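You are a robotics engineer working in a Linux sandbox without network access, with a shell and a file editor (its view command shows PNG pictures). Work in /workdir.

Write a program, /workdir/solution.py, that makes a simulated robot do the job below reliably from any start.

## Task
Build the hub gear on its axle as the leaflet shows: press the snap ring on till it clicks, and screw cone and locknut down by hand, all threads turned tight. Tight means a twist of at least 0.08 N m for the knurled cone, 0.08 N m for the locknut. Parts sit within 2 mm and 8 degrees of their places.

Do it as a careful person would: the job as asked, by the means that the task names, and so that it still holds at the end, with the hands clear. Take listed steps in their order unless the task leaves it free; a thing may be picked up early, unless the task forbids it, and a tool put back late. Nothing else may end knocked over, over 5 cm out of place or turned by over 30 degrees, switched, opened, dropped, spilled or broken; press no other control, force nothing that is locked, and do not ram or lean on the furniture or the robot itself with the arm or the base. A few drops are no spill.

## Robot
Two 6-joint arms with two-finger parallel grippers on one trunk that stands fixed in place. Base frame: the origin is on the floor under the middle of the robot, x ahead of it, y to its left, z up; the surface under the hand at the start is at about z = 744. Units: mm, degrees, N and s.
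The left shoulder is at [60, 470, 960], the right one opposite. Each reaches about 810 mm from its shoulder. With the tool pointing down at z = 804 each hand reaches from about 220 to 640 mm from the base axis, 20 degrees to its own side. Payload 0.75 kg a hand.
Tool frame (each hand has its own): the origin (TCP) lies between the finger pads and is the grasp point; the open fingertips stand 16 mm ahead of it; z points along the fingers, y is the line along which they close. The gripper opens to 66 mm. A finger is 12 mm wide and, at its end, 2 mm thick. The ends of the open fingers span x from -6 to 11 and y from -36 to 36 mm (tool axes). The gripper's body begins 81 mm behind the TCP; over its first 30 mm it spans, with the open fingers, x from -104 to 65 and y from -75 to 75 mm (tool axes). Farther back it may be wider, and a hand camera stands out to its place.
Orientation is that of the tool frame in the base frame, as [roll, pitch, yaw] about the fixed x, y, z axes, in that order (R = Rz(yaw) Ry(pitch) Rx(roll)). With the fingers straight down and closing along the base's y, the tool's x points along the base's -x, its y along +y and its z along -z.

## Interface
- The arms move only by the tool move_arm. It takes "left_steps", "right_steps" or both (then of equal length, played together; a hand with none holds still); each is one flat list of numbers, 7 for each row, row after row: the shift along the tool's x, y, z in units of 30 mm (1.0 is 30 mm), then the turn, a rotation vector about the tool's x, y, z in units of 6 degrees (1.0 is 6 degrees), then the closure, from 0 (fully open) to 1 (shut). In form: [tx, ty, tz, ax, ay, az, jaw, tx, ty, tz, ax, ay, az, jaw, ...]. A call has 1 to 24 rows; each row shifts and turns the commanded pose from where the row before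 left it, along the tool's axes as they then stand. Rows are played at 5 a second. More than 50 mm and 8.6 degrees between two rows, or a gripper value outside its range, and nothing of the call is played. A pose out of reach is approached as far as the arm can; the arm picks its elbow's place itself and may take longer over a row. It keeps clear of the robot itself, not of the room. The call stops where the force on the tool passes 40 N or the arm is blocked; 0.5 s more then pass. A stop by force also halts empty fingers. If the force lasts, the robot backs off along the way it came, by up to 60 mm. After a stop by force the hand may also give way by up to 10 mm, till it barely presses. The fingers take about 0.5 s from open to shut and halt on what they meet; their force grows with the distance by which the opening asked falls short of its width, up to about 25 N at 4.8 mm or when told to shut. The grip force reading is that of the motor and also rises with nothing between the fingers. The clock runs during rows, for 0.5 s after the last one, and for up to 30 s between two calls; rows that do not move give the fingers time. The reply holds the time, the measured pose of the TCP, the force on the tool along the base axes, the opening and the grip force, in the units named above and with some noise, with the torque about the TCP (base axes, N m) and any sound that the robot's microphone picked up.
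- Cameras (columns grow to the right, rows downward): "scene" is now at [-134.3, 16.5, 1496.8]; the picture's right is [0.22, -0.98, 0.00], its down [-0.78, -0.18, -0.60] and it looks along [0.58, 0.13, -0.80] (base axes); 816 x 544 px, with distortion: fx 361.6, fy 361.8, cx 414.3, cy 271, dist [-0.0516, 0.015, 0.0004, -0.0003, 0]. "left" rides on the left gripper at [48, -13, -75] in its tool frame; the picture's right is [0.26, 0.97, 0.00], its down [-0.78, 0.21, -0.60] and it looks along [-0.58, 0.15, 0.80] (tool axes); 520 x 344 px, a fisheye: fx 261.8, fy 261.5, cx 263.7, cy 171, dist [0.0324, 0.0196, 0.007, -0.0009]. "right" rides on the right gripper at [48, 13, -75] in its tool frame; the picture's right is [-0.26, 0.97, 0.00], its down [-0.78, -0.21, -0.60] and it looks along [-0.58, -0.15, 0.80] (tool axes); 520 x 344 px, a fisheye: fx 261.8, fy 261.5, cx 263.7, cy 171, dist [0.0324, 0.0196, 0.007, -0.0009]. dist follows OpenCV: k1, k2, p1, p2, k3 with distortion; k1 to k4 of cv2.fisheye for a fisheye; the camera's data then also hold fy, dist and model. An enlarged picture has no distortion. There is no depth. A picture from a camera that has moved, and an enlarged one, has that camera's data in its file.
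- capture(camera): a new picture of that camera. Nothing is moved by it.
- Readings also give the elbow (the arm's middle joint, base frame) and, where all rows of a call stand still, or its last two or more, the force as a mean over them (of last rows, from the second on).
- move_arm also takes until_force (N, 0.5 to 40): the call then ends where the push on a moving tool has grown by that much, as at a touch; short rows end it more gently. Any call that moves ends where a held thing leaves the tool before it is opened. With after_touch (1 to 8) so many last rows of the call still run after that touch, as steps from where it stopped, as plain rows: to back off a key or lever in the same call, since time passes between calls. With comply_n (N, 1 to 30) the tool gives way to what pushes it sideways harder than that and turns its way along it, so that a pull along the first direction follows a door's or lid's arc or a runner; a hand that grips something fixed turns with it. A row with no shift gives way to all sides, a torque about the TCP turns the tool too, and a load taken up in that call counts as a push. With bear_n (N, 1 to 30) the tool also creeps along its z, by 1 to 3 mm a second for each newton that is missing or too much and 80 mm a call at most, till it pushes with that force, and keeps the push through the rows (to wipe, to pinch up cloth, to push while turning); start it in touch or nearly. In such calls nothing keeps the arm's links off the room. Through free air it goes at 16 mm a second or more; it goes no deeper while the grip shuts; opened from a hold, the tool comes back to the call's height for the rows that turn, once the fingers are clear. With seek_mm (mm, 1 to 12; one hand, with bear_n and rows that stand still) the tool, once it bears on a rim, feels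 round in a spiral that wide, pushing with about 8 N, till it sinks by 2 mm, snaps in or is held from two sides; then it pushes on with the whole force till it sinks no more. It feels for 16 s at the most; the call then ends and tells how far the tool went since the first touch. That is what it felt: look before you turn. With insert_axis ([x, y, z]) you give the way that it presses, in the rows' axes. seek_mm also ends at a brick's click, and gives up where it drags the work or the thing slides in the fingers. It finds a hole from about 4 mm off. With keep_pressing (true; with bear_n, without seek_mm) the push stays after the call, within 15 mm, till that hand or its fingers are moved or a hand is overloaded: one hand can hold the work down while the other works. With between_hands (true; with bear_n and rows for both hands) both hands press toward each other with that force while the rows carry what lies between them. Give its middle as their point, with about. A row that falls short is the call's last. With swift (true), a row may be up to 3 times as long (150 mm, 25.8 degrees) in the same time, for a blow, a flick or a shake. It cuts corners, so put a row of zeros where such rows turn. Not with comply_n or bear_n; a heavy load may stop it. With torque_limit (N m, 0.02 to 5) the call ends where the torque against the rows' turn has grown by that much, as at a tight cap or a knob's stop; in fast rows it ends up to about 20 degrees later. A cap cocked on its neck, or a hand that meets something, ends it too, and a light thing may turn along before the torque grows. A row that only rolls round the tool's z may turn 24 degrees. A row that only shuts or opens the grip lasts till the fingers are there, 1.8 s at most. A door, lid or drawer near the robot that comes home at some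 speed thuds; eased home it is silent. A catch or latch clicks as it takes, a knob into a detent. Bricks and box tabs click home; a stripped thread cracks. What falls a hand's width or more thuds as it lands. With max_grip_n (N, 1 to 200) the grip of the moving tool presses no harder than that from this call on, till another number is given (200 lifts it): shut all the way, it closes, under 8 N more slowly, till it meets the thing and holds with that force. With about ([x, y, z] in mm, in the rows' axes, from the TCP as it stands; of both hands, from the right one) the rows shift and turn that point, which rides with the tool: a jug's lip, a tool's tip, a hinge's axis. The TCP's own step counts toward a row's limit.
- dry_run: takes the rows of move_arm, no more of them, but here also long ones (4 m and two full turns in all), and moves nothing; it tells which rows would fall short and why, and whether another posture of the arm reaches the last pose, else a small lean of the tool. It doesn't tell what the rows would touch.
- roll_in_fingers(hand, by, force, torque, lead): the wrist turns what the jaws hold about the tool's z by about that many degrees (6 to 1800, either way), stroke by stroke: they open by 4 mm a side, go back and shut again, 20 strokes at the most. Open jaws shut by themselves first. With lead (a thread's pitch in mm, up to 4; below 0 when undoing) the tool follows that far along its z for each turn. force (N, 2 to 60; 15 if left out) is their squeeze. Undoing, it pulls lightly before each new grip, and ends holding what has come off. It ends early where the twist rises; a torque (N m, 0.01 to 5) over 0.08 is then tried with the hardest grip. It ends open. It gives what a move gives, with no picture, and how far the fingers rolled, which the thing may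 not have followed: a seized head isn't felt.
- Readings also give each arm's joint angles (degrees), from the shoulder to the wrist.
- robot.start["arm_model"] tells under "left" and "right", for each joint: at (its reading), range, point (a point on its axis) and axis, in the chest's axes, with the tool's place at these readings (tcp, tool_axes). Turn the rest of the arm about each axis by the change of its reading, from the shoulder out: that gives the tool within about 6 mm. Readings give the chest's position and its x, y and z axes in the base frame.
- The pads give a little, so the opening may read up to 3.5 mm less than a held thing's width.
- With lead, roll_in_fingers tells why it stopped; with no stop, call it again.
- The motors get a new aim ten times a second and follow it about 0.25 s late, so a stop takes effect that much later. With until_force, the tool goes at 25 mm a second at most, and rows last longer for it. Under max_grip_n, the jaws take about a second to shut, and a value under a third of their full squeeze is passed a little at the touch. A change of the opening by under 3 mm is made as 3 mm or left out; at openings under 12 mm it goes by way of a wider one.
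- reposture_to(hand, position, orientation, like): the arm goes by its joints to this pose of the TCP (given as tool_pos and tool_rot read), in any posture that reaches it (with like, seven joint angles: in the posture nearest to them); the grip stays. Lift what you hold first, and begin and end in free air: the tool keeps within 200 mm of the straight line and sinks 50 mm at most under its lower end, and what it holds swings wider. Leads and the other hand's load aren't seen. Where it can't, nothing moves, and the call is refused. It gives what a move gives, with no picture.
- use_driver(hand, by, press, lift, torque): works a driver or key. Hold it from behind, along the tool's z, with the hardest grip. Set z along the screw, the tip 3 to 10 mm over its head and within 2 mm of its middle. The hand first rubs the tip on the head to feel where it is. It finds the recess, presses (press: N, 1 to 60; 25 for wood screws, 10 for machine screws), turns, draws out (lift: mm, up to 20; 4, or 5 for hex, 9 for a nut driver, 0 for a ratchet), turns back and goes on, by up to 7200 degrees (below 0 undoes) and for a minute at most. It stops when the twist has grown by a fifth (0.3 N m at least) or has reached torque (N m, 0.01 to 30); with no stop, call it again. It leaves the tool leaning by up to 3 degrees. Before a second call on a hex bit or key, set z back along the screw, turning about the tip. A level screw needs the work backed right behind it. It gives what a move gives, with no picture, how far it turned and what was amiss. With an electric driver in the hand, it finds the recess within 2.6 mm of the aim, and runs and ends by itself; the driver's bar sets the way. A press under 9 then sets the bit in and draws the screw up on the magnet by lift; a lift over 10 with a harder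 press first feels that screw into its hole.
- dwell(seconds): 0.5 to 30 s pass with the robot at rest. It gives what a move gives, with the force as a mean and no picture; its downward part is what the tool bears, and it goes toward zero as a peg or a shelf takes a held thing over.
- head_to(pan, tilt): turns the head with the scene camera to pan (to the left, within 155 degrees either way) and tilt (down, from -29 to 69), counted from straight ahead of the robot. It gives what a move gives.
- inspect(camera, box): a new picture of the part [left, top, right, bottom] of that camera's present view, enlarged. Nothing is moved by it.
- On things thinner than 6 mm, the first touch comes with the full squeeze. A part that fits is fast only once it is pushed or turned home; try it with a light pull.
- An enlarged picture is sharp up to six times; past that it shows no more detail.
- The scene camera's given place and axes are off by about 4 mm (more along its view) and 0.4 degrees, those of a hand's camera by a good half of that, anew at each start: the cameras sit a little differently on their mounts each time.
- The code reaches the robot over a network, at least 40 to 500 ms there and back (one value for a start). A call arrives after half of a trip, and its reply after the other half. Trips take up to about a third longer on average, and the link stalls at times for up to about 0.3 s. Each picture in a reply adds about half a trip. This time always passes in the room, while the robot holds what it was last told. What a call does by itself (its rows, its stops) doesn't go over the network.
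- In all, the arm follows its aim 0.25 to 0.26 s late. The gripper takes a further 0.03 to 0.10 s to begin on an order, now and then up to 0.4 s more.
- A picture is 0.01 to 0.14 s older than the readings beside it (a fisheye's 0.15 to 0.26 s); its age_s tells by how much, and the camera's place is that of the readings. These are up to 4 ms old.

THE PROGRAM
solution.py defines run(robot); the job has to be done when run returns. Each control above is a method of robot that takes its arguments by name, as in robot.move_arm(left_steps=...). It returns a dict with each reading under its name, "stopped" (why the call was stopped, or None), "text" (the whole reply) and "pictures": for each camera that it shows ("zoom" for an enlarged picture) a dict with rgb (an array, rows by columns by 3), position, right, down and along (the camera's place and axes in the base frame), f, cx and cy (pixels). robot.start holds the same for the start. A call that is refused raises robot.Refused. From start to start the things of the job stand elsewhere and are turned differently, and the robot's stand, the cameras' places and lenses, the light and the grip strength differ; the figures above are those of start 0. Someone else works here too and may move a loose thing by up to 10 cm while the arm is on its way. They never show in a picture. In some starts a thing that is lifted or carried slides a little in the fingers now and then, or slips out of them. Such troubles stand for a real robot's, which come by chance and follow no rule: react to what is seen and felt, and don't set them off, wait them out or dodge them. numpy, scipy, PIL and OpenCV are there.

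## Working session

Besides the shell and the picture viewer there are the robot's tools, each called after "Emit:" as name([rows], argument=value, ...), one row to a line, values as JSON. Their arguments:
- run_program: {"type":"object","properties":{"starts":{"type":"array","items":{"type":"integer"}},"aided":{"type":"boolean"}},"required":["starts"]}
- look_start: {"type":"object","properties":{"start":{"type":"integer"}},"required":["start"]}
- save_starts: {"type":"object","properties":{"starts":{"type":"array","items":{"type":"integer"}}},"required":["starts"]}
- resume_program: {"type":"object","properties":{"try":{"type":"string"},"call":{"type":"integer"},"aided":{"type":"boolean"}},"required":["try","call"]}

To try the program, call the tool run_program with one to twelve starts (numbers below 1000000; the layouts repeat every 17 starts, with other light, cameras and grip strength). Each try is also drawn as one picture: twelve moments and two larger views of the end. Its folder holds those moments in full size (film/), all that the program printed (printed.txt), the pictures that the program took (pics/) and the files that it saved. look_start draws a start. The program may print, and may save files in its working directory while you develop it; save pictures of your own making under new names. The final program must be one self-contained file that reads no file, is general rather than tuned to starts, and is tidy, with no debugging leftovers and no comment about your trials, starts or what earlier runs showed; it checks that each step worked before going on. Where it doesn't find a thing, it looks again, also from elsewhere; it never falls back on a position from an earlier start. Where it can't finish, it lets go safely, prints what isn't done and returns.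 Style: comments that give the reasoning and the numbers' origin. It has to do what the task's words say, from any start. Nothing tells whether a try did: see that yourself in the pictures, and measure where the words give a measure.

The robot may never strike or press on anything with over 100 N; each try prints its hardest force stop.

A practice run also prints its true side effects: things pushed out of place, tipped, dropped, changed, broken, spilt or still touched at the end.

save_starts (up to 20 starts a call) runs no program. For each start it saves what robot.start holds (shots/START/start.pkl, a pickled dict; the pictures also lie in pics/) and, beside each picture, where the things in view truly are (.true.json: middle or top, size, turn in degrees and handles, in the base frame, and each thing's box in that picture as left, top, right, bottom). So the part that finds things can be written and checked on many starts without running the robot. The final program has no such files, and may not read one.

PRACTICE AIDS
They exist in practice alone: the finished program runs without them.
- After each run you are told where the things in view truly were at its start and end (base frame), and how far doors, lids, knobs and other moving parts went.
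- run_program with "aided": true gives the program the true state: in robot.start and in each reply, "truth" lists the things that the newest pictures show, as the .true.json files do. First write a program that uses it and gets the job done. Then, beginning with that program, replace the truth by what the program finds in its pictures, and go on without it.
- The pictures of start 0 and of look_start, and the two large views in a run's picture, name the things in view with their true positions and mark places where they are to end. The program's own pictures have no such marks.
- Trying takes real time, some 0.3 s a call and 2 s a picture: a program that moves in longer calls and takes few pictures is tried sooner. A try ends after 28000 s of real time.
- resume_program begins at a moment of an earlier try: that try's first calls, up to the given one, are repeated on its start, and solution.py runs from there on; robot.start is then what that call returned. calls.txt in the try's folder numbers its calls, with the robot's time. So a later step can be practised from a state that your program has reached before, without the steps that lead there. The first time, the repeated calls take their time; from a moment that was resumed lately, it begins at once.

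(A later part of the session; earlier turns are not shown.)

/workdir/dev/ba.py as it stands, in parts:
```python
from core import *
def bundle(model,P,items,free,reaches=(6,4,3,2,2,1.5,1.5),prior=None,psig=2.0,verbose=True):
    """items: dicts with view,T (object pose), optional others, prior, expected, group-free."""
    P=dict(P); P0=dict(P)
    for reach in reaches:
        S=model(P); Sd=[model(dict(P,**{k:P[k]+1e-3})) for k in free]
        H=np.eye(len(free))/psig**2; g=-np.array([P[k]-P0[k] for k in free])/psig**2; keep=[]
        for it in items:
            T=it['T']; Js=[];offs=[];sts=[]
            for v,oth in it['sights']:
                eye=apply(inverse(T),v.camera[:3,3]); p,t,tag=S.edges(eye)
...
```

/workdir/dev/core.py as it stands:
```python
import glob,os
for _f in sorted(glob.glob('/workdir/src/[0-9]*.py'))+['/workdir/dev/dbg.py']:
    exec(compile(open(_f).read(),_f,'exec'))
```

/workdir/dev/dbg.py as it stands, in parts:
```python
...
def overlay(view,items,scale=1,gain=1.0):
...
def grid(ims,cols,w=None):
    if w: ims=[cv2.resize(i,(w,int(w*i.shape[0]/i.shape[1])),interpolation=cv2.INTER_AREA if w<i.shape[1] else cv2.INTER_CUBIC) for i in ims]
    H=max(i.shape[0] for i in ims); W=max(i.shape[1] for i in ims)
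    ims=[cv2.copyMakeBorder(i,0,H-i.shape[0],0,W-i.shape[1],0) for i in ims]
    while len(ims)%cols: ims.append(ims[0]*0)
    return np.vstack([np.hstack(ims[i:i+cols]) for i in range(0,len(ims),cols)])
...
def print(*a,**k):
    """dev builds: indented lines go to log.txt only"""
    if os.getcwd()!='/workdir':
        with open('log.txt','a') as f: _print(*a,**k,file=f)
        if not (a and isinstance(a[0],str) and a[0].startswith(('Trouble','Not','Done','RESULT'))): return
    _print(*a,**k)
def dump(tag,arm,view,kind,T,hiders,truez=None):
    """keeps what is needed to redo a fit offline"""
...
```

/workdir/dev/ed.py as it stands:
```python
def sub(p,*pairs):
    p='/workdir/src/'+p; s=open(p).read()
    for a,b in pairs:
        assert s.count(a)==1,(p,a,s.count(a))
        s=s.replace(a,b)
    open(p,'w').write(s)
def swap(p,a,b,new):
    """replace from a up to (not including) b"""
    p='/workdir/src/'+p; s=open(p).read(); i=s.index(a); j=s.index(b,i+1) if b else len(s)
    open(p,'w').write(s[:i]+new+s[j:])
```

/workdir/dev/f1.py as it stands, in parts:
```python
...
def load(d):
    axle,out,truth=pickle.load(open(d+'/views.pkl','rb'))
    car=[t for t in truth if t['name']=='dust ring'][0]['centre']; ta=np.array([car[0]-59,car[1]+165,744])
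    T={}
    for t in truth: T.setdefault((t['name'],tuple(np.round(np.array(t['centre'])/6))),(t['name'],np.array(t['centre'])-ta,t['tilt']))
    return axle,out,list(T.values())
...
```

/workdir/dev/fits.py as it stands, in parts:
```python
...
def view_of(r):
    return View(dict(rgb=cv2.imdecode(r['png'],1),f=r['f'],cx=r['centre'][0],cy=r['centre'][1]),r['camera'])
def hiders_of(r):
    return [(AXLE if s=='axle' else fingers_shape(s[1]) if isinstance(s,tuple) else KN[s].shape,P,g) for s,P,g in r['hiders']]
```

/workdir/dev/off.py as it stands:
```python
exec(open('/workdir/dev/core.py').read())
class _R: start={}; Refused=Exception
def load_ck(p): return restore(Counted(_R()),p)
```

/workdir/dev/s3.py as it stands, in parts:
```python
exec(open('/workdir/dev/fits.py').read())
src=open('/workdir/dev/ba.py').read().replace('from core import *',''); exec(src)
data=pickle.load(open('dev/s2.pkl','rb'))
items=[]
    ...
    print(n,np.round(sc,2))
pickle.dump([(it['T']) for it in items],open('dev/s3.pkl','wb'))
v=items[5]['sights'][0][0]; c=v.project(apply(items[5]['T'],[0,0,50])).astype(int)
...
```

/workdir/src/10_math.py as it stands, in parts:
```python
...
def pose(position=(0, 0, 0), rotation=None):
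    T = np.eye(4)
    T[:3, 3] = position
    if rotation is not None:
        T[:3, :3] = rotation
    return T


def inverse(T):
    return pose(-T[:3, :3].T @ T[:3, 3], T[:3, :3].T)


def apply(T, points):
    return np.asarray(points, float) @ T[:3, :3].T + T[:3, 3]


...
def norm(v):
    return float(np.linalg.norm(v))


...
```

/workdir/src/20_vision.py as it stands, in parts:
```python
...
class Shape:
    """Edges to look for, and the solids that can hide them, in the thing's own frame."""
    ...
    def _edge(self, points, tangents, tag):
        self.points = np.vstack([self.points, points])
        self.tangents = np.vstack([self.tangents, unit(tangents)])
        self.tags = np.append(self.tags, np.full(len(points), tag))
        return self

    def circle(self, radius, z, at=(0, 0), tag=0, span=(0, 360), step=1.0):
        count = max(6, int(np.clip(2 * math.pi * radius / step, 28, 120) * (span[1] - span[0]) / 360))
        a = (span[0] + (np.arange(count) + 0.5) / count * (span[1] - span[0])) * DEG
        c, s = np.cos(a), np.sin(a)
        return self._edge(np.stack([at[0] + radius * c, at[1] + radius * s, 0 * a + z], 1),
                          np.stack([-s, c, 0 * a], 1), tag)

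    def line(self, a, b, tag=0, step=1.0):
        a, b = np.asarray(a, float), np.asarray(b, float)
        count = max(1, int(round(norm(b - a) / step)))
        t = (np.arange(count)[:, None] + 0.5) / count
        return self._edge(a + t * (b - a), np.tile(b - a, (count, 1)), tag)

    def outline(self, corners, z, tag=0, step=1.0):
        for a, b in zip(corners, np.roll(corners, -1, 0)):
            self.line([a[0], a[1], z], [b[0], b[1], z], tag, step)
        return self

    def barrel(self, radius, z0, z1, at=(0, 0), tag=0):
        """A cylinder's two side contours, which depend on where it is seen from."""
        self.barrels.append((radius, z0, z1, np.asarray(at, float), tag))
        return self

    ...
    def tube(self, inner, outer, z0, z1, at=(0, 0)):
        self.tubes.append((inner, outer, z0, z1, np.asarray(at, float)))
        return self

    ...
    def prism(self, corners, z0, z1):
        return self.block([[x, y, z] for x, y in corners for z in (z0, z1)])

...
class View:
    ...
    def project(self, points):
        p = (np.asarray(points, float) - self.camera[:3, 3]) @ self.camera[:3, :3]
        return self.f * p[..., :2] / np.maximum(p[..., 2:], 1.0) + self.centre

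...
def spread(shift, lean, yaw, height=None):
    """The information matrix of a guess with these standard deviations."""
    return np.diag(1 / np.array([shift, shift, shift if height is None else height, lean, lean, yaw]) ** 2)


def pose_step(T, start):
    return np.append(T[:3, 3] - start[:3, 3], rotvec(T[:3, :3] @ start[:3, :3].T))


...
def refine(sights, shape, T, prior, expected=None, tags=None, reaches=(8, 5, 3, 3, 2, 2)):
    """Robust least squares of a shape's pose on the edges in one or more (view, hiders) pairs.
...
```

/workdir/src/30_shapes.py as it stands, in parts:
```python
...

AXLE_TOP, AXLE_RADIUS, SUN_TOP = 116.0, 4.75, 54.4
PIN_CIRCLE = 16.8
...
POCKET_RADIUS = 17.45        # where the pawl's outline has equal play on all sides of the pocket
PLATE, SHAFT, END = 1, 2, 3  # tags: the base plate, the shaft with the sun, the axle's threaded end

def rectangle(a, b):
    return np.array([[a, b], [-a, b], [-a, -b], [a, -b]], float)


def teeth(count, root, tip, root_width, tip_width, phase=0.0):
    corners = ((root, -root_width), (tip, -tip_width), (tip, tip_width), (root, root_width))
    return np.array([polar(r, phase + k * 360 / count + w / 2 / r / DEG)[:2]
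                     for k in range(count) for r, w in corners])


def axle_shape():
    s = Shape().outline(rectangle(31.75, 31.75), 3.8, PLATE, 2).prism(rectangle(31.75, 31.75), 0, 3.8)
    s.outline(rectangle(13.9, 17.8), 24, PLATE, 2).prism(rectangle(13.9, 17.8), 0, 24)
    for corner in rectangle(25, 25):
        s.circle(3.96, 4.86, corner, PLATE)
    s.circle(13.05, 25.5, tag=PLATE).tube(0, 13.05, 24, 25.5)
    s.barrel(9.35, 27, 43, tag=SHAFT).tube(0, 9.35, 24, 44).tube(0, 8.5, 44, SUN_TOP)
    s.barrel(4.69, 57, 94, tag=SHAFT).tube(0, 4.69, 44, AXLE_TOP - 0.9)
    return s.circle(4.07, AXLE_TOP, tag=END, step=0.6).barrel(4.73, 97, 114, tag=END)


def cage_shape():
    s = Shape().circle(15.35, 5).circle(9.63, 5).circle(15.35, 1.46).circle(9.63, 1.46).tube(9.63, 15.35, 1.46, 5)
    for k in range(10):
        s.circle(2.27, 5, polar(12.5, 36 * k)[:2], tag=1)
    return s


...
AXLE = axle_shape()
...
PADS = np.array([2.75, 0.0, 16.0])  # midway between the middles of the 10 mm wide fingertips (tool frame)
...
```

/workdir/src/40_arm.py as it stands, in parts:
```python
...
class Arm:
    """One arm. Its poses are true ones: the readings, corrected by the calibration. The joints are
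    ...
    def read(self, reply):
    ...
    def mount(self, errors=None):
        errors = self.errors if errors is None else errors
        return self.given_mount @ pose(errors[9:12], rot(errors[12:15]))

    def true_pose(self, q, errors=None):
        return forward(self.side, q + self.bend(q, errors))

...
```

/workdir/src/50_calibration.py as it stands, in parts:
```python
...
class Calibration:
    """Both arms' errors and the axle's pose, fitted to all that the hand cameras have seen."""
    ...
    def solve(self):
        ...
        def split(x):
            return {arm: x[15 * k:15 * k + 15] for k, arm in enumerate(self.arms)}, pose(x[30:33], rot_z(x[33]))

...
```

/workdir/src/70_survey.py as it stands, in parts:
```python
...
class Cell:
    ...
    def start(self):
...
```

View /workdir/m0.jpg

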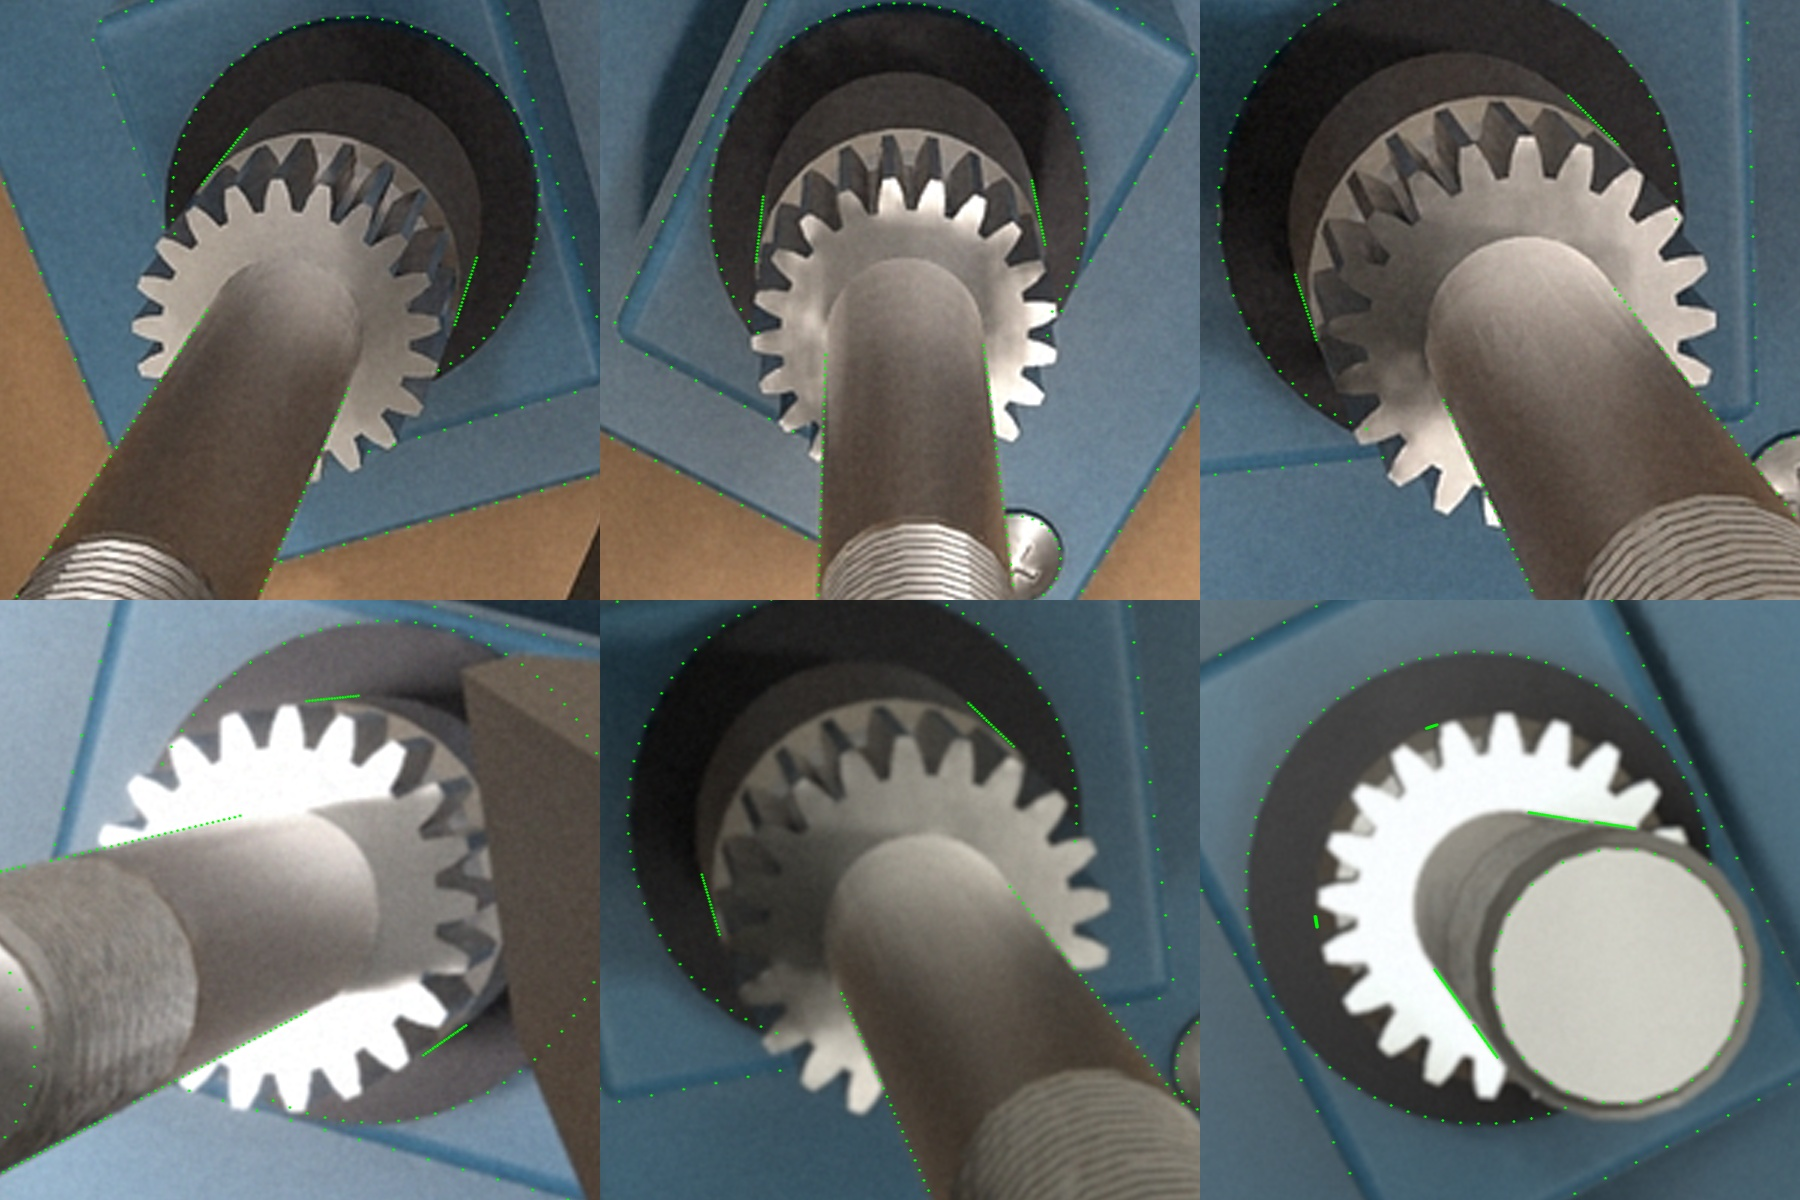

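```bash
cd /workdir && cat > dev/s4.py <<'E'
exec(open('/workdir/dev/fits.py').read())
src=open('/workdir/dev/ba.py').read().replace('from core import *',''); exec(src)
data=pickle.load(open('dev/s2.pkl','rb'))[::2]; Ts=pickle.load(open('dev/s3.pkl','rb'))
items=[]
for (r,Tp,Tt),T in zip(data,Ts):
    v=view_of(r); h=hiders_of(r)
    items.append(dict(sights=[(v,h)],T=T,expected=r['T'],prior=spread(2,0.6,0.6,2),r=r))
def fixed_circle(s,r,z,n,at=(0,0)):
    a=(np.arange(n)+.5)/n*2*np.pi; c,si=np.cos(a),np.sin(a)
    s._edge(np.stack([at[0]+r*c,at[1]+r*si,0*a+z],1),np.stack([-si,c,0*a],1),0)
def model(P):
    g=lambda k:P[k]
    s=Shape().outline(rectangle(g('half'),g('half')),g('pz'),PLATE,63.5/32).prism(rectangle(g('half'),g('half')),0,g('pz'))
    s.prism(rectangle(13.9,17.8),0,24)
    for c in rectangle(g('sc'),g('sc')): fixed_circle(s,g('sr'),g('sz'),28,c)
    fixed_circle(s,g('cr'),g('cz'),80); s.tube(0,g('cr'),23,g('cz'))
    fixed_circle(s,g('br'),g('bz'),60); s.barrel(g('br'),29,43).tube(0,g('br'),24,g('bz')).tube(0,8.3,44,g('sun')-.3)
    t=teeth(21,g('root'),g('tip'),g('wr'),g('wt'),-90)
    for k,(a,b) in enumerate(zip(t,np.roll(t,-1,0))):
        if k%4!=3: s.line([*a,g('sun')],[*b,g('sun')],step=norm(a-b)/(1 if k%4==1 else 2))
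    s.barrel(g('sh'),57,92).tube(0,g('sh'),44,g('top')-0.9)
    fixed_circle(s,g('tr'),g('top'),44); s.barrel(g('th'),97,114)
    return s
P=dict(half=31.75,pz=3.8,sc=25,sr=3.96,sz=4.86,cr=13.05,cz=25.5,br=9.25,bz=44.4,sun=54.4,root=7.5,tip=8.9,wr=1.6,wt=0.7,sh=4.69,top=116,tr=4.07,th=4.73)
free=[k for k in P if k not in ('sc','sz')]
P=bundle(model,P,items,free,reaches=(5,4,3,3,2,2,1.5,1.5))
print({k:round(v,2) for k,v in P.items()})
for it in items: print(it['r']['run'][-2:],it['r']['side'],it['r']['tag'][1:4],round(it['share'],2),pose_step(it['T'],it['expected']))
pickle.dump((P,[it['T'] for it in items]),open('dev/s4.pkl','wb'))
ims=[]
for k in (3,5,9,12,20,31):
    v=items[k]['sights'][0][0]; c=v.project(apply(items[k]['T'],[0,0,47])).astype(int)
    im=overlay(v,[(model(P),items[k]['T'])],scale=3); c=c*3; x0=max(c[0]-300,0); y0=max(c[1]-300,0); ims.append(im[y0:y0+600,x0:x0+600])
cv2.imwrite('m0.jpg',grid(ims,3))
E
time python3 dev/s4.py
```

```text
half=31.84(0.01), pz=3.72(0.02), sr=3.96(0.00), cr=13.10(0.01), cz=25.61(0.04), br=9.35(0.00), bz=42.83(0.05), sun=53.85(0.05), root=7.60(1.75), tip=9.28(0.01), wr=1.78(0.97), wt=0.86(0.01), sh=4.68(0.00), top=115.83(0.06), tr=4.08(0.00), th=4.74(0.00) share 0.91
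{'half': np.float64(31.84), 'pz': np.float64(3.72), 'sc': 25, 'sr': np.float64(3.96), 'sz': 4.86, 'cr': np.float64(13.1), 'cz': np.float64(25.61), 'br': np.float64(9.35), 'bz': np.float64(42.83), 'sun': np.float64(53.85), 'root': np.float64(7.6), 'tip': np.float64(9.28), 'wr': np.float64(1.78), 'wt': np.float64(0.86), 'sh': np.float64(4.68), 'top': np.float64(115.83), 'tr': np.float64(4.08), 'th': np.float64(4.74)}
31 left (0, 14, 82) 0.92 [ 0.11 -0.22  0.63  0.05  0.11  0.03]
31 left (0, 26, 140) 0.94 [ 0.24 -0.44  0.68  0.02  0.17  0.04]
31 left (50, 0, 120) 0.88 [ 0.    0.25  0.53 -0.17  0.18 -0.07]
31 left (100, 14, 82) 0.92 [-0.39  0.    0.39 -0.35  0.25 -0.13]
31 left (100, 26, 140) 0.94 [-0.21 -0.05  0.51 -0.38  0.18 -0.09]
31 left (150, 0, 120) 0.91 [-0.47  0.2   0.58 -0.44 -0.05 -0.04]
31 left (-50, 14, 82) 0.88 [-0.24 -0.78  0.92  0.01 -0.08 -0.  ]
31 left (-50, 26, 140) 0.92 [ 0.15 -1.11  0.72 -0.02 -0.11  0.05]
31 left (-100, 0, 120) 0.95 [-0.32 -0.46  0.86 -0.23 -0.26 -0.08]
31 left (-150, 14, 82) 0.85 [-0.59 -0.42  0.29 -0.41 -0.22 -0.02]
31 left (-150, 26, 140) 0.93 [-0.49 -0.51  0.19 -0.3  -0.15 -0.05]
31 right (50, 26, 140) 0.93 [-0.27  0.51  0.89 -0.   -0.07  0.09]
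31 right (150, 26, 140) 0.84 [-0.71  0.25  0.27  0.24 -0.21  0.07]
31 right (-100, 26, 140) 0.87 [0.3  0.13 0.   0.37 0.12 0.11]
33 left (0, 14, 82) 0.89 [-0.02 -0.48  0.17 -0.    0.12  0.08]
33 left (50, 14, 82) 0.91 [ 0.29  0.13  0.19 -0.13  0.28 -0.02]
33 left (100, 14, 82) 0.93 [-0.32  0.24 -0.15 -0.4   0.36 -0.19]
33 left (150, 14, 82) 0.92 [-0.81  0.13  0.04 -0.63  0.19 -0.11]
33 left (-50, 14, 82) 0.87 [-0.52 -0.51  0.47 -0.15 -0.13 -0.01]
33 left (-100, 14, 82) 0.8 [-0.84 -0.57  0.02 -0.4  -0.28  0.03]
33 left (-150, 14, 82) 0.9 [-1.07 -0.15  0.02 -0.55 -0.13 -0.06]
33 right (0, 14, 82) 0.88 [-0.13  0.39  0.23 -0.02  0.24 -0.05]
33 right (0, 26, 140) 0.94 [-0.09  0.87  0.62  0.11  0.2   0.08]
33 right (50, 0, 120) 0.93 [-0.52  0.65  0.19  0.04 -0.12 -0.  ]
33 right (100, 14, 82) 0.9 [-0.92  0.63 -0.14  0.24 -0.21 -0.01]
33 right (100, 26, 140) 0.92 [-0.51  1.26  0.5   0.32 -0.14 -0.07]
33 right (150, 0, 120) 0.93 [-1.08  0.05  0.    0.39 -0.15  0.02]
33 right (-50, 14, 82) 0.94 [ 0.03  0.23 -0.11  0.22  0.31  0.03]
33 right (-50, 26, 140) 0.94 [0.04 0.27 0.49 0.16 0.28 0.01]
33 right (-100, 0, 120) 0.88 [-0.28 -0.28  0.09  0.35  0.15  0.07]
33 right (-150, 14, 82) 0.92 [-0.62 -0.34  0.13  0.44  0.    0.01]
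33 right (-150, 26, 140) 0.93 [-0.71  0.16  0.02  0.4   0.07  0.08]
34 left (0, 0, 120) 0.95 [ 0.11 -0.38  0.78  0.07  0.02  0.02]
34 left (50, 14, 82) 0.94 [ 0.42 -0.2   0.59 -0.19  0.14 -0.02]
34 left (50, 26, 140) 0.96 [ 0.23 -0.17  0.68 -0.21  0.1  -0.1 ]
34 left (100, 0, 120) 0.94 [ 0.53  0.42  0.26 -0.27 -0.2  -0.  ]
34 left (150, 14, 82) 0.9 [-0.03  0.34  0.22 -0.22 -0.4  -0.03]
34 left (150, 26, 140) 0.98 [ 0.05  0.1   0.48 -0.24 -0.35 -0.01]
34 left (-50, 0, 120) 0.91 [-0.4  -0.4   0.26  0.18 -0.13 -0.02]
34 left (-100, 14, 82) 0.87 [-0.4  -0.22  0.66  0.19 -0.37  0.07]
34 left (-100, 26, 140) 0.89 [-0.43 -0.13  0.66  0.14 -0.33  0.08]
34 left (-150, 0, 120) 0.95 [-0.48  0.2   0.35 -0.04 -0.43  0.03]
34 right (0, 14, 82) 0.9 [ 0.27  0.59  0.37 -0.08  0.15  0.02]
34 right (50, 14, 82) 0.95 [-0.05  0.75  0.42 -0.02 -0.16  0.01]
34 right (100, 14, 82) 0.91 [-0.67  0.62  0.47  0.2  -0.24 -0.02]
34 right (150, 14, 82) 0.88 [-0.8   0.41  0.31  0.4  -0.15  0.01]
34 right (-50, 14, 82) 0.95 [ 0.53 -0.22  0.29  0.06  0.26  0.01]
34 right (-100, 14, 82) 0.9 [ 0.1  -0.56  0.23  0.3   0.25  0.05]
34 right (-150, 14, 82) 0.93 [-0.54 -0.38  0.28  0.43  0.1   0.09]
37 right (0, 14, 82) 0.93 [-0.28  0.56  0.28 -0.07  0.26  0.02]
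37 right (0, 26, 140) 0.92 [0.19 0.38 0.63 0.06 0.2  0.07]
37 right (50, 0, 120) 0.95 [-0.33  0.53  0.01  0.04 -0.11  0.01]
37 right (100, 14, 82) 0.91 [-0.83  0.63 -0.09  0.16 -0.27  0.04]
37 right (100, 26, 140) 0.94 [-0.38  1.11  0.08  0.25 -0.27 -0.02]
37 right (150, 0, 120) 0.93 [-1.19  0.12 -0.33  0.41 -0.18  0.06]
37 right (-50, 14, 82) 0.93 [-0.16 -0.02  0.13  0.24  0.36  0.06]
37 right (-50, 26, 140) 0.94 [0.01 0.12 0.37 0.2  0.32 0.16]
37 right (-100, 0, 120) 0.91 [-0.4  -0.71 -0.07  0.36  0.23  0.04]
37 right (-150, 14, 82) 0.83 [-1.05 -0.5  -0.81  0.31  0.14  0.16]
37 right (-150, 26, 140) 0.9 [-0.54  0.3  -0.02  0.53 -0.02  0.13]
real	0m5.570s
user	0m5.315s
sys	0m0.431s
```

View /workdir/m0.jpg

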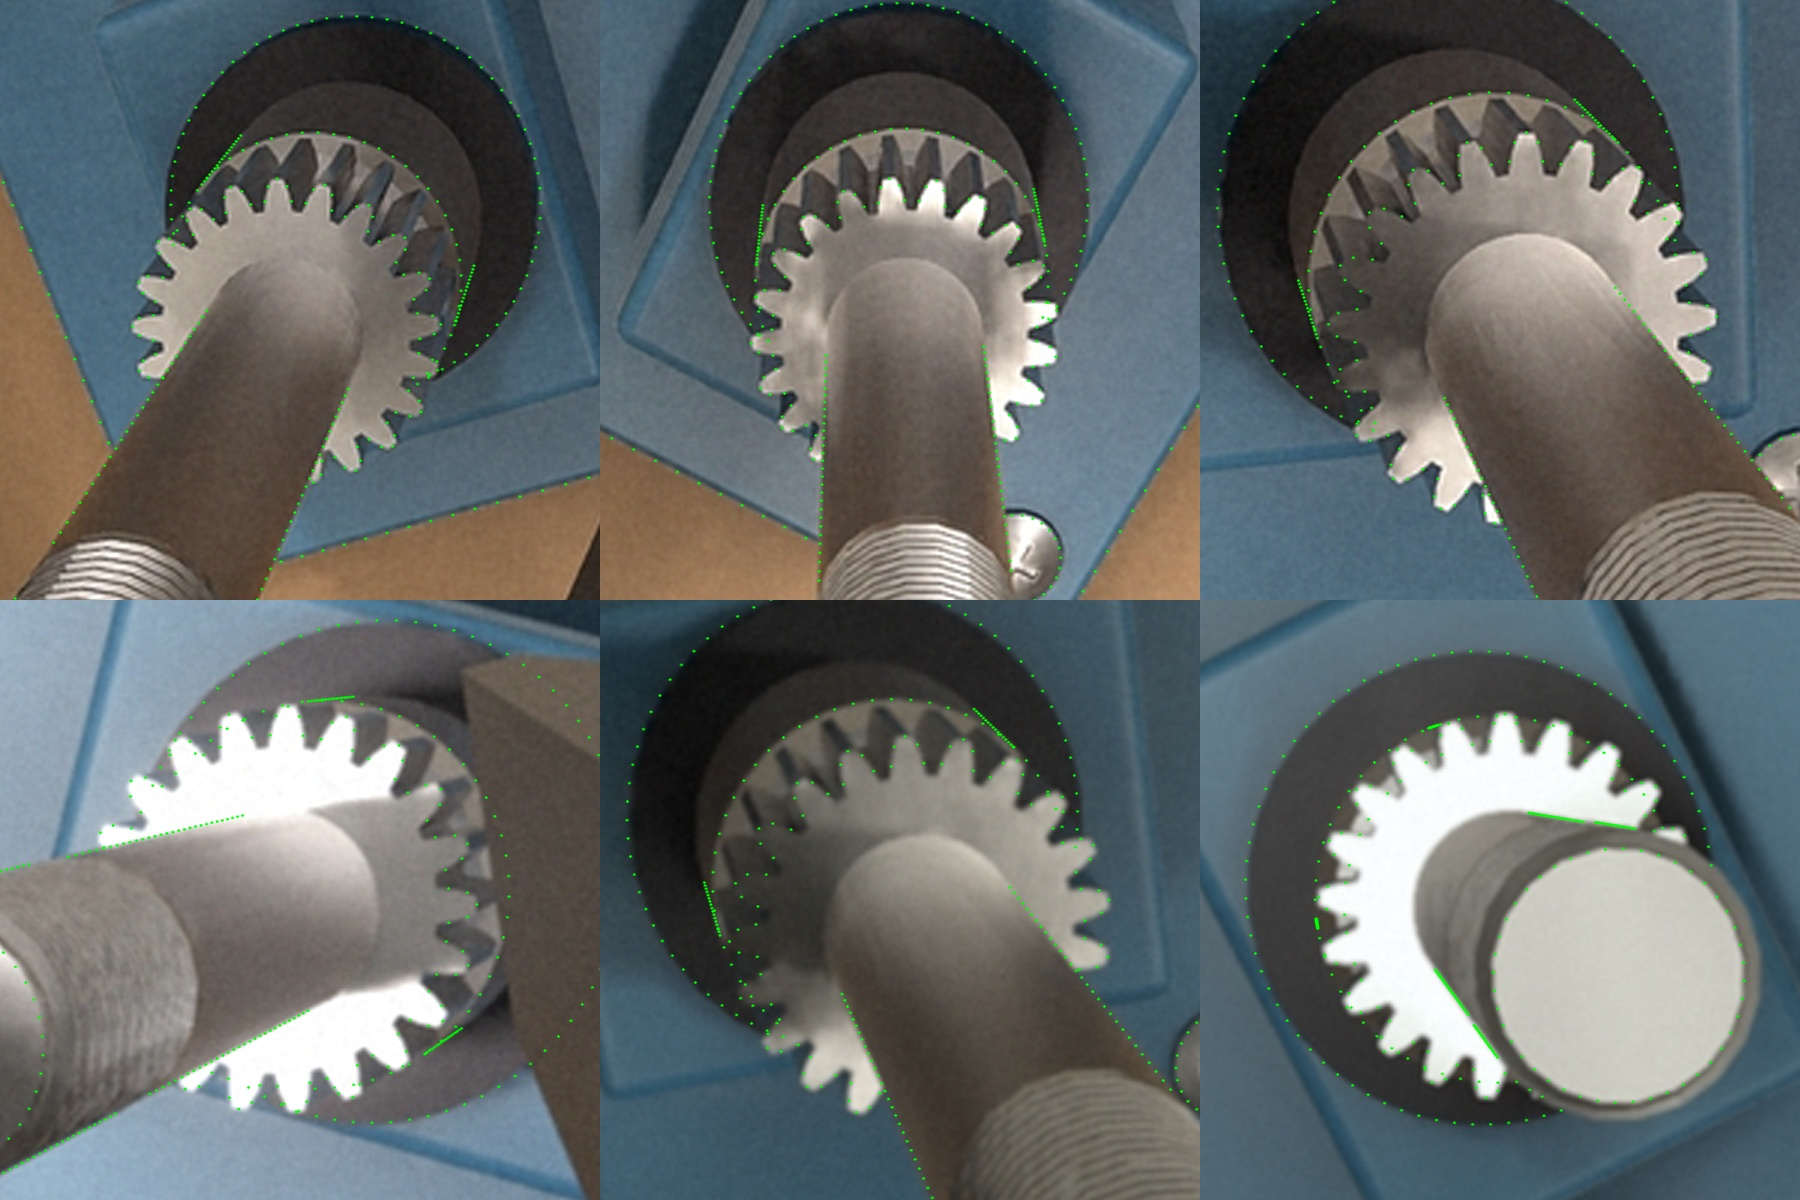

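```bash
cd /workdir && python3 - <<'E'
exec(open('/workdir/dev/ed.py').read())
f='src/30_shapes.py'
sub(f,("AXLE_TOP, AXLE_RADIUS, SUN_TOP = 116.0, 4.75, 54.4","AXLE_TOP, AXLE_RADIUS, SUN_TOP = 116.0, 4.75, 54.0"))
swap(f,"def axle_shape():","def cage_shape():",'''def axle_shape():
    s = Shape().outline(rectangle(31.84, 31.84), 3.9, PLATE, 2).prism(rectangle(31.84, 31.84), 0, 3.9)
    for corner in rectangle(25, 25):
        s.circle(3.96, 5.05, corner, PLATE)
    s.prism(rectangle(13.9, 17.8), 0, 24).circle(13.1, 25.8, tag=PLATE).tube(0, 13.1, 23, 25.8)
    s.circle(9.35, 43).barrel(9.35, 29, 43).tube(0, 9.35, 24, 43)
    s.outline(teeth(21, 7.6, 9.28, 1.78, 0.86, -90), SUN_TOP, step=1.2).tube(0, 7.5, 43, SUN_TOP).tube(0, 9.1, 43, SUN_TOP - 0.1)
    s.barrel(4.68, 57, 92).tube(0, 4.68, 43, AXLE_TOP - 0.9)
    return s.circle(4.08, AXLE_TOP, step=0.6).barrel(4.74, 97, 114)


''')
sub(f,(".tube(0, 7.5, 43, SUN_TOP).tube(0, 9.1, 43, SUN_TOP - 0.1)",".tube(0, 9.1, 43, SUN_TOP)"),
 ("PLATE, SHAFT, END = 1, 2, 3  # tags: the base plate, the shaft with the sun, the axle's threaded end","PLATE = 1  # the tag of the edges on the stand's base plate"))
E
grep -n "SHAFT\|END\b" src/*.py
cat > dev/s5.py <<'E'
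exec(open('/workdir/dev/fits.py').read())
exec(open('/workdir/dev/off.py').read().split('\n',1)[1])
data=pickle.load(open('dev/s2.pkl','rb'))
out={}
for r,Tp,Tt in data:
    v=view_of(r); h=hiders_of(r)
    fit=refine([(v,h)],AXLE,Tp,spread(2,0.5,0.5,2),r['T'],reaches=(12,10,8,6,4,3,2,2))
    out.setdefault(r['run'],[]).append((r['side'],r['tag'][4],inverse(v.camera)@fit.T,r['tag'][1:4],fit.share))
pickle.dump(out,open('dev/s5.pkl','wb'))
print([round(x[4],2) for v in out.values() for x in v])
E
python3 dev/s5.py
cat > dev/s6.py <<'E'
exec(open('/workdir/dev/off.py').read())
out=pickle.load(open('dev/s5.pkl','rb'))
for run,views in out.items():
    job=load_ck(f'runs/{run}/ck/00.pkl'); A={a.side:a for a in job.arms}
    c=Calibration(job.arms,job.bench.axle); c.first_guess=pose([*job.bench.axle[:2,3],744],job.bench.axle[:3,:3])
    c.fingers=[(A[s],T) for s,T in job.stands[1]]
    old=[(A[s],q,T) for s,q,T in job.stands[0]]
    new=[(A[s],q,T) for s,q,T,_,sh in views if sh>0.75]
    before=[a.errors.copy() for a in job.arms]; z0=job.bench.axle[2,3]
    c.stands=new+[o for o in old if not any(n[0] is o[0] for n in new)]
    c.solve(); c.solve()
    res=np.array([pose_step(a.true_pose(q)@a.mount()@T@pose([0,0,50]),c.axle@pose([0,0,50])) for a,q,T in new])
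    ro=np.array([pose_step(a.true_pose(q)@a.mount()@T@pose([0,0,50]),c.axle@pose([0,0,50])) for a,q,T in old])
    print(run,'z',z0,c.axle[:3,3],'rms new',res.std(0),'old views mean',ro.mean(0),ro.std(0))
    for a,b in zip(job.arms,before): print('  ',a.side,a.errors,'\n      d',a.errors-b)
    print('   fingers',[pose_step(a.mount()@T@pose(PADS),pose(PADS)) for a,T in c.fingers])
E
python3 dev/s6.py
```

```text
src/30_shapes.py:11:PLATE, SHAFT, END = 1, 2, 3  # tags: the base plate, the shaft with the sun, the axle's threaded end
src/30_shapes.py:30:    s.barrel(9.35, 27, 43, tag=SHAFT).tube(0, 9.35, 24, 44).tube(0, 8.5, 44, SUN_TOP)
src/30_shapes.py:31:    s.barrel(4.69, 57, 94, tag=SHAFT).tube(0, 4.69, 44, AXLE_TOP - 0.9)
src/30_shapes.py:32:    return s.circle(4.07, AXLE_TOP, tag=END, step=0.6).barrel(4.73, 97, 114, tag=END)
[0.87, 0.88, 0.92, 0.92, 0.86, 0.91, 0.83, 0.94, 0.91, 0.83, 0.92, 0.95, 0.84, 0.89, 0.88, 0.83, 0.91, 0.84, 0.86, 0.9, 0.88, 0.94, 0.91, 0.86, 0.84, 0.92, 0.85, 0.94, 0.86, 0.89, 0.89, 0.88, 0.83, 0.86, 0.82, 0.95, 0.89, 0.87, 0.83, 0.82, 0.88, 0.9, 0.9, 0.85, 0.93, 0.91, 0.9, 0.89, 0.86, 0.86, 0.88, 0.79, 0.92, 0.82, 0.92, 0.86, 0.9, 0.87, 0.82, 0.87, 0.88, 0.84, 0.94, 0.87, 0.92, 0.93, 0.91, 0.88, 0.92, 0.9, 0.9, 0.93, 0.89, 0.92, 0.96, 0.88, 0.9, 0.9, 0.86, 0.85, 0.86, 0.87, 0.92, 0.9, 0.94, 0.94, 0.93, 0.93, 0.87, 0.89, 0.84, 0.87, 0.93, 0.92, 0.84, 0.85, 0.88, 0.91, 0.93, 0.83, 0.92, 0.87, 0.92, 0.91, 0.89, 0.91, 0.93, 0.89, 0.88, 0.82, 0.91, 0.89, 0.9, 0.83, 0.89, 0.87, 0.77, 0.81, 0.9]
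048_start31 z 744.8018509941502 [431.56  71.36 743.76] rms new [0.15 0.15 0.23 0.04 0.05 0.04] old views mean [ 0.5  -0.16 -0.2  -0.05  0.02 -0.02] [0.72 0.83 0.66 0.11 0.12 0.11]
   left [-0.62 -0.04  0.22  1.8  -0.64  0.17 -0.04  0.25  0.01 -1.31  0.23 -0.84  0.18  0.06  0.  ] 
      d [ 0.08 -0.17 -0.12  0.09 -0.13  0.21  0.23  0.43 -0.    0.35 -0.56 -0.34 -0.1  -0.11 -0.08]
   right [ 1.15  0.58 -0.65 -3.02 -0.    2.22 -0.03 -0.08 -0.01  0.51  2.87  4.18 -0.12 -0.06 -0.03] 
      d [ 0.19  0.45 -1.12 -0.31  0.6   0.51  0.34 -0.05  0.05 -0.18 -0.58 -0.4  -0.11  0.02  0.01]
   fingers [array([ 1.22, -0.19,  0.01,  0.1 ,  0.08,  0.11]), array([ 1.18, -0.18,  0.  ,  0.07, -0.03,  0.11]), array([ 1.  ,  0.17, -0.02,  0.11, -0.09,  0.01]), array([ 1.08,  0.12,  0.02,  0.09, -0.08, -0.11])]
048_start33 z 744.865386222185 [432.26 -35.55 744.24] rms new [0.16 0.12 0.29 0.05 0.07 0.06] old views mean [ 0.42  0.14 -0.2  -0.02  0.05 -0.01] [0.61 0.7  0.68 0.12 0.13 0.13]
   left [-1.65  0.56  0.03  2.6  -2.66 -0.26 -0.36  0.09  0.15 -1.19  1.13  2.1   0.08 -0.01 -0.06] 
      d [-0.28  0.53 -0.77  0.47  0.32 -0.77 -0.29  0.37  0.29  0.6  -0.72 -0.47 -0.12 -0.19 -0.15]
   right [-0.1   0.52 -0.66 -1.89  1.64 -0.59 -0.31  0.44 -0.08 -0.23 -4.47  2.64  0.1   0.16  0.13] 
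      d [ 0.12  0.1  -0.66 -0.13  0.07 -0.15 -0.09  0.76 -0.04 -0.38 -0.73 -0.5  -0.11  0.07  0.06]
   fingers [array([ 1.26, -0.21,  0.  , -0.  , -0.01,  0.14]), array([ 1.24, -0.2 , -0.01,  0.01, -0.05,  0.11]), array([ 1.38,  0.16, -0.02, -0.08, -0.05, -0.06]), array([ 1.39,  0.16, -0.03, -0.03,  0.01, -0.05])]
048_start34 z 745.5431789921007 [381.78  69.57 744.02] rms new [0.15 0.13 0.23 0.04 0.04 0.04] old views mean [-0.01  0.03 -0.85 -0.02  0.07 -0.01] [0.27 0.48 0.51 0.14 0.07 0.09]
   left [ 0.01 -0.35  0.43 -0.86 -0.93 -2.46 -0.08  0.16 -0.09 -0.15 -0.61  1.22 -0.21 -0.12 -0.19] 
      d [-0.03  0.28  0.35 -0.12 -0.15  0.06 -0.23 -0.1  -0.13 -0.02 -0.84 -0.42 -0.2   0.06  0.06]
   right [ 0.14  0.72  0.02 -0.79  0.44  0.74 -0.58 -0.04 -0.03  0.92 -2.34  0.36 -0.16 -0.11 -0.18] 
      d [ 0.22  0.76 -0.22 -0.2   0.09  0.34 -0.49 -0.01  0.14 -0.28 -0.76 -0.52 -0.11  0.13  0.08]
   fingers [array([ 1.21, -0.16,  0.02,  0.04, -0.09,  0.18]), array([ 1.23, -0.18,  0.01, -0.04, -0.  ,  0.1 ]), array([ 1.44,  0.19,  0.02, -0.  , -0.07,  0.07]), array([ 1.43,  0.18, -0.02, -0.02, -0.06,  0.02])]
048_start37 z 744.7290283379207 [ 534.94 -134.72  743.45] rms new [0.17 0.25 0.33 0.08 0.07 0.07] old views mean [ 0.09  0.05 -0.06 -0.01  0.06 -0.02] [0.23 0.42 0.33 0.08 0.1  0.09]
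   left [-1.64  2.05 -1.73  3.61 -0.71  1.14 -0.68 -0.02 -0.21 -0.99  1.29  3.69  0.18  0.07  0.13] 
      d [-0.07  0.45 -0.25  0.03  0.01 -0.15 -0.19 -0.01 -0.05 -0.16  0.02  0.04 -0.    0.01  0.01]
   right [ 0.15  0.05  0.09 -2.01 -0.87  5.36 -0.19  0.47  0.   -2.41 -2.73 -1.72  0.23 -0.13 -0.05] 
      d [-0.03  0.34 -1.06 -0.15 -0.02 -0.05 -0.22  1.05  0.02 -0.55 -0.75 -0.52 -0.12  0.14  0.11]
   fingers [array([ 0.35, -0.39,  0.07, -0.07,  0.15, -0.01]), array([ 0.32, -0.38,  0.09, -0.08,  0.07, -0.  ]), array([ 1.42,  0.18, -0.04, -0.06,  0.07, -0.04]), array([ 1.37,  0.18, -0.03, -0.04, -0.04, -0.04])]Traceback (most recent call last):
  File "<stdin>", line 3, in <module>
  File "<string>", line 2, in sub
FileNotFoundError: [Errno 2] No such file or directory: '/workdir/src/src/30_shapes.py'
```

```bash
cd /workdir && python3 - <<'E'
exec(open('/workdir/dev/ed.py').read())
f='30_shapes.py'
sub(f,("AXLE_TOP, AXLE_RADIUS, SUN_TOP = 116.0, 4.75, 54.4","AXLE_TOP, AXLE_RADIUS, SUN_TOP = 116.0, 4.75, 54.0"))
swap(f,"def axle_shape():","def cage_shape():",'''def axle_shape():
    s = Shape().outline(rectangle(31.84, 31.84), 3.9, PLATE, 2).prism(rectangle(31.84, 31.84), 0, 3.9)
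    for corner in rectangle(25, 25):
        s.circle(3.96, 5.05, corner, PLATE)
    s.prism(rectangle(13.9, 17.8), 0, 24).circle(13.1, 25.8, tag=PLATE).tube(0, 13.1, 23, 25.8)
    s.circle(9.35, 43).barrel(9.35, 29, 43).tube(0, 9.35, 24, 43)
    s.outline(teeth(21, 7.6, 9.28, 1.78, 0.86, -90), SUN_TOP, step=1.2).tube(0, 9.1, 43, SUN_TOP)
    s.barrel(4.68, 57, 92).tube(0, 4.68, 43, AXLE_TOP - 0.9)
    return s.circle(4.08, AXLE_TOP, step=0.6).barrel(4.74, 97, 114)


''')
sub(f,("PLATE, SHAFT, END = 1, 2, 3  # tags: the base plate, the shaft with the sun, the axle's threaded end","PLATE = 1  # the tag of the edges on the stand's base plate"))
E
sed -n 24,40p src/30_shapes.py; python3 dev/s5.py | cut -c1-300
cat > dev/s7.py <<'E'
exec(open('/workdir/dev/off.py').read())
out=pickle.load(open('dev/s5.pkl','rb'))
st=pickle.load(open('shots/0/start.pkl','rb'))
m=st['arm_model']['right']; print(m.keys()); j=m['joints'][-1] if 'joints' in m else None; print(j, m['tcp'], m['tool_axes'])
if j: print('tcp from roll axis (tool axes)', np.array(m['tool_axes'])@(np.array(m['tcp'])-j['point']), np.array(m['tool_axes'])@j['axis'])
for run,views in out.items():
    job=load_ck(f'runs/{run}/ck/00.pkl'); A={a.side:a for a in job.arms}
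    c=Calibration(job.arms,job.bench.axle); c.first_guess=pose([*job.bench.axle[:2,3],744],job.bench.axle[:3,:3])
    fingers=[(A[s],T) for s,T in job.stands[1]]
    old=[(A[s],q,T) for s,q,T in job.stands[0]]
    new=[(A[s],q,T) for s,q,T,_,sh in views if sh>0.75]
    c.stands=new+[o for o in old if not any(n[0] is o[0] for n in new)]
    c.solve(); c.solve()
    res=np.array([pose_step(a.true_pose(q)@a.mount()@T@pose([0,0,50]),c.axle@pose([0,0,50])) for a,q,T in new])
    print(run,c.axle[:3,3],'rms new',res.std(0))
    for a in job.arms: print('  ',a.side,a.errors, 'fingers',np.mean([pose_step(a.mount()@T@pose(PADS),pose(PADS)) for b,T in fingers if b is a],0))
E
python3 dev/s7.py
```

```text
def axle_shape():
    s = Shape().outline(rectangle(31.84, 31.84), 3.9, PLATE, 2).prism(rectangle(31.84, 31.84), 0, 3.9)
    for corner in rectangle(25, 25):
        s.circle(3.96, 5.05, corner, PLATE)
    s.prism(rectangle(13.9, 17.8), 0, 24).circle(13.1, 25.8, tag=PLATE).tube(0, 13.1, 23, 25.8)
    s.circle(9.35, 43).barrel(9.35, 29, 43).tube(0, 9.35, 24, 43)
    s.outline(teeth(21, 7.6, 9.28, 1.78, 0.86, -90), SUN_TOP, step=1.2).tube(0, 9.1, 43, SUN_TOP)
    s.barrel(4.68, 57, 92).tube(0, 4.68, 43, AXLE_TOP - 0.9)
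    return s.circle(4.08, AXLE_TOP, step=0.6).barrel(4.74, 97, 114)


def cage_shape():
    s = Shape().circle(15.35, 5).circle(9.63, 5).circle(15.35, 1.46).circle(9.63, 1.46).tube(9.63, 15.35, 1.46, 5)
    for k in range(10):
        s.circle(2.27, 5, polar(12.5, 36 * k)[:2], tag=1)
    return s

[0.92, 0.9, 0.94, 0.94, 0.91, 0.95, 0.95, 0.97, 0.95, 0.92, 0.9, 0.98, 0.87, 0.92, 0.94, 0.85, 0.96, 0.87, 0.85, 0.93, 0.93, 0.95, 0.92, 0.87, 0.83, 0.94, 0.88, 0.94, 0.89, 0.94, 0.9, 0.94, 0.94, 0.87, 0.94, 0.97, 0.87, 0.91, 0.81, 0.86, 0.91, 0.93, 0.86, 0.9, 0.94, 0.93, 0.89, 0.91, 0.89, 0.91, 0.9
dict_keys(['at', 'range', 'point', 'axis', 'slides', 'tcp', 'tool_axes'])
None [349.8, -33.4, 51.1] [[-0.9999, -0.009, 0.0141], [-0.0093, 0.9998, -0.019], [-0.0139, -0.0192, -0.9997]]
048_start31 [430.83  70.36 744.28] rms new [0.13 0.16 0.17 0.05 0.04 0.04]
   left [-0.75 -0.02  0.34  1.8  -0.6   0.12 -0.03  0.04 -0.04 -1.29  0.26 -1.53  0.09  0.03  0.05] fingers [ 1.43 -0.26 -0.63  0.06 -0.06  0.16]
   right [ 1.17  0.29 -0.04 -3.1  -0.41  2.42 -0.07 -0.04  0.01  0.49  3.07  2.91 -0.22 -0.05 -0.03] fingers [ 1.47  0.26 -1.21  0.12 -0.18 -0.05]
048_start33 [433.01 -34.64 744.77] rms new [0.12 0.11 0.18 0.04 0.05 0.05]
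   left [-1.53  0.31  0.22  2.58 -2.78 -0.23 -0.07 -0.03  0.07 -1.17  1.66  0.9   0.01 -0.04 -0.01] fingers [ 1.41 -0.27 -1.34 -0.02 -0.09  0.19]
   right [-0.1   1.08 -1.15 -1.9   1.68 -0.61 -0.35  0.38 -0.2  -0.27 -3.    0.22  0.02  0.17  0.13] fingers [ 1.53  0.19 -2.91 -0.04 -0.1  -0.06]
048_start34 [381.91  69.32 744.57] rms new [0.13 0.13 0.19 0.04 0.05 0.04]
   left [ 0.01 -0.41  0.5  -0.86 -0.86 -2.52 -0.01 -0.01 -0.08 -0.1  -0.73  0.74 -0.31 -0.16 -0.13] fingers [ 1.45 -0.24 -0.37 -0.03 -0.13  0.22]
   right [ 0.12  0.29  0.23 -0.8   0.37  0.69 -0.19 -0.15 -0.05  1.   -2.27 -0.28 -0.23 -0.15 -0.13] fingers [ 1.63  0.26 -0.62  0.01 -0.14  0.11]
048_start37 [ 535.43 -133.04  743.87] rms new [0.17 0.2  0.19 0.04 0.05 0.06]
   left [-1.52  1.39 -1.48  3.61 -0.74  1.08 -0.28 -0.01  0.08 -1.49 -0.04  3.92  0.06  0.12  0.12] fingers [ 0.95 -0.97  0.96 -0.15  0.   -0.05]
   right [ 0.26  1.15 -0.2  -2.02 -0.87  5.27 -0.57  0.03 -0.18 -2.43 -0.51 -5.29  0.14 -0.13 -0.04] fingers [ 1.6   0.22 -4.31 -0.03 -0.08 -0.04]
```

```bash
cd /workdir && cat > /tmp/t.py <<'E'
exec(open('/workdir/dev/off.py').read())
st=pickle.load(open('shots/0/start.pkl','rb'))
for s in ('left','right'):
    m=st['arm_model'][s]; ax=np.array(m['tool_axes'])
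    print(m['at'],m['slides'])
    for p,a in zip(m['point'],m['axis']): print('  ',ax@(np.array(m['tcp'])-p), ax@a)
    a=Arm(type('R',(),dict(start=st))(),s); print(a.given_mount)
E
python3 /tmp/t.py
```

```text
[33.29, 7.7, 0.0, 80.94, 0.02, 92.64, 33.13] [False, False, False, False, False, False, False]
   [-327.61 -214.25 -153.28] [-0.02 -0.01  1.  ]
   [-328.49 -214.83 -105.29] [-0.55  0.84  0.  ]
   [-328.49 -214.83 -105.29] [0. 0. 0.]
   [-250.76 -163.98  186.12] [-0.55  0.84  0.  ]
   [-83.47 -54.69 195.18] [0.84 0.55 0.05]
   [  0.07  -0.   199.76] [-0.55  0.84  0.  ]
   [-0.03 -0.04 95.03] [-0.  0. -1.]
[[  0.26  -0.78  -0.58  47.74]
 [  0.97   0.21   0.15 -12.49]
 [ -0.    -0.6    0.8  -74.6 ]
 [  0.     0.     0.     1.  ]]
[56.39, 38.55, 0.0, 41.22, 0.09, 101.61, 55.84] [False, False, False, False, False, False, False]
   [-292.3   431.93 -111.58] [ 0.01 -0.02 -1.  ]
   [-292.98  432.85  -63.5 ] [0.83 0.56 0.  ]
   [-292.98  432.85  -63.5 ] [0. 0. 0.]
   [-164.73  243.34  139.48] [0.83 0.56 0.  ]
   [-54.86  81.16 179.63] [-0.55  0.81 -0.2 ]
   [  0.12   0.02 199.75] [ 0.83  0.56 -0.  ]
   [-0.02  0.02 95.02] [ 0. -0.  1.]
[[ -0.26  -0.78  -0.58  47.94]
 [  0.97  -0.21  -0.15  13.39]
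 [ -0.    -0.6    0.8  -75.6 ]
 [  0.     0.     0.     1.  ]]
```

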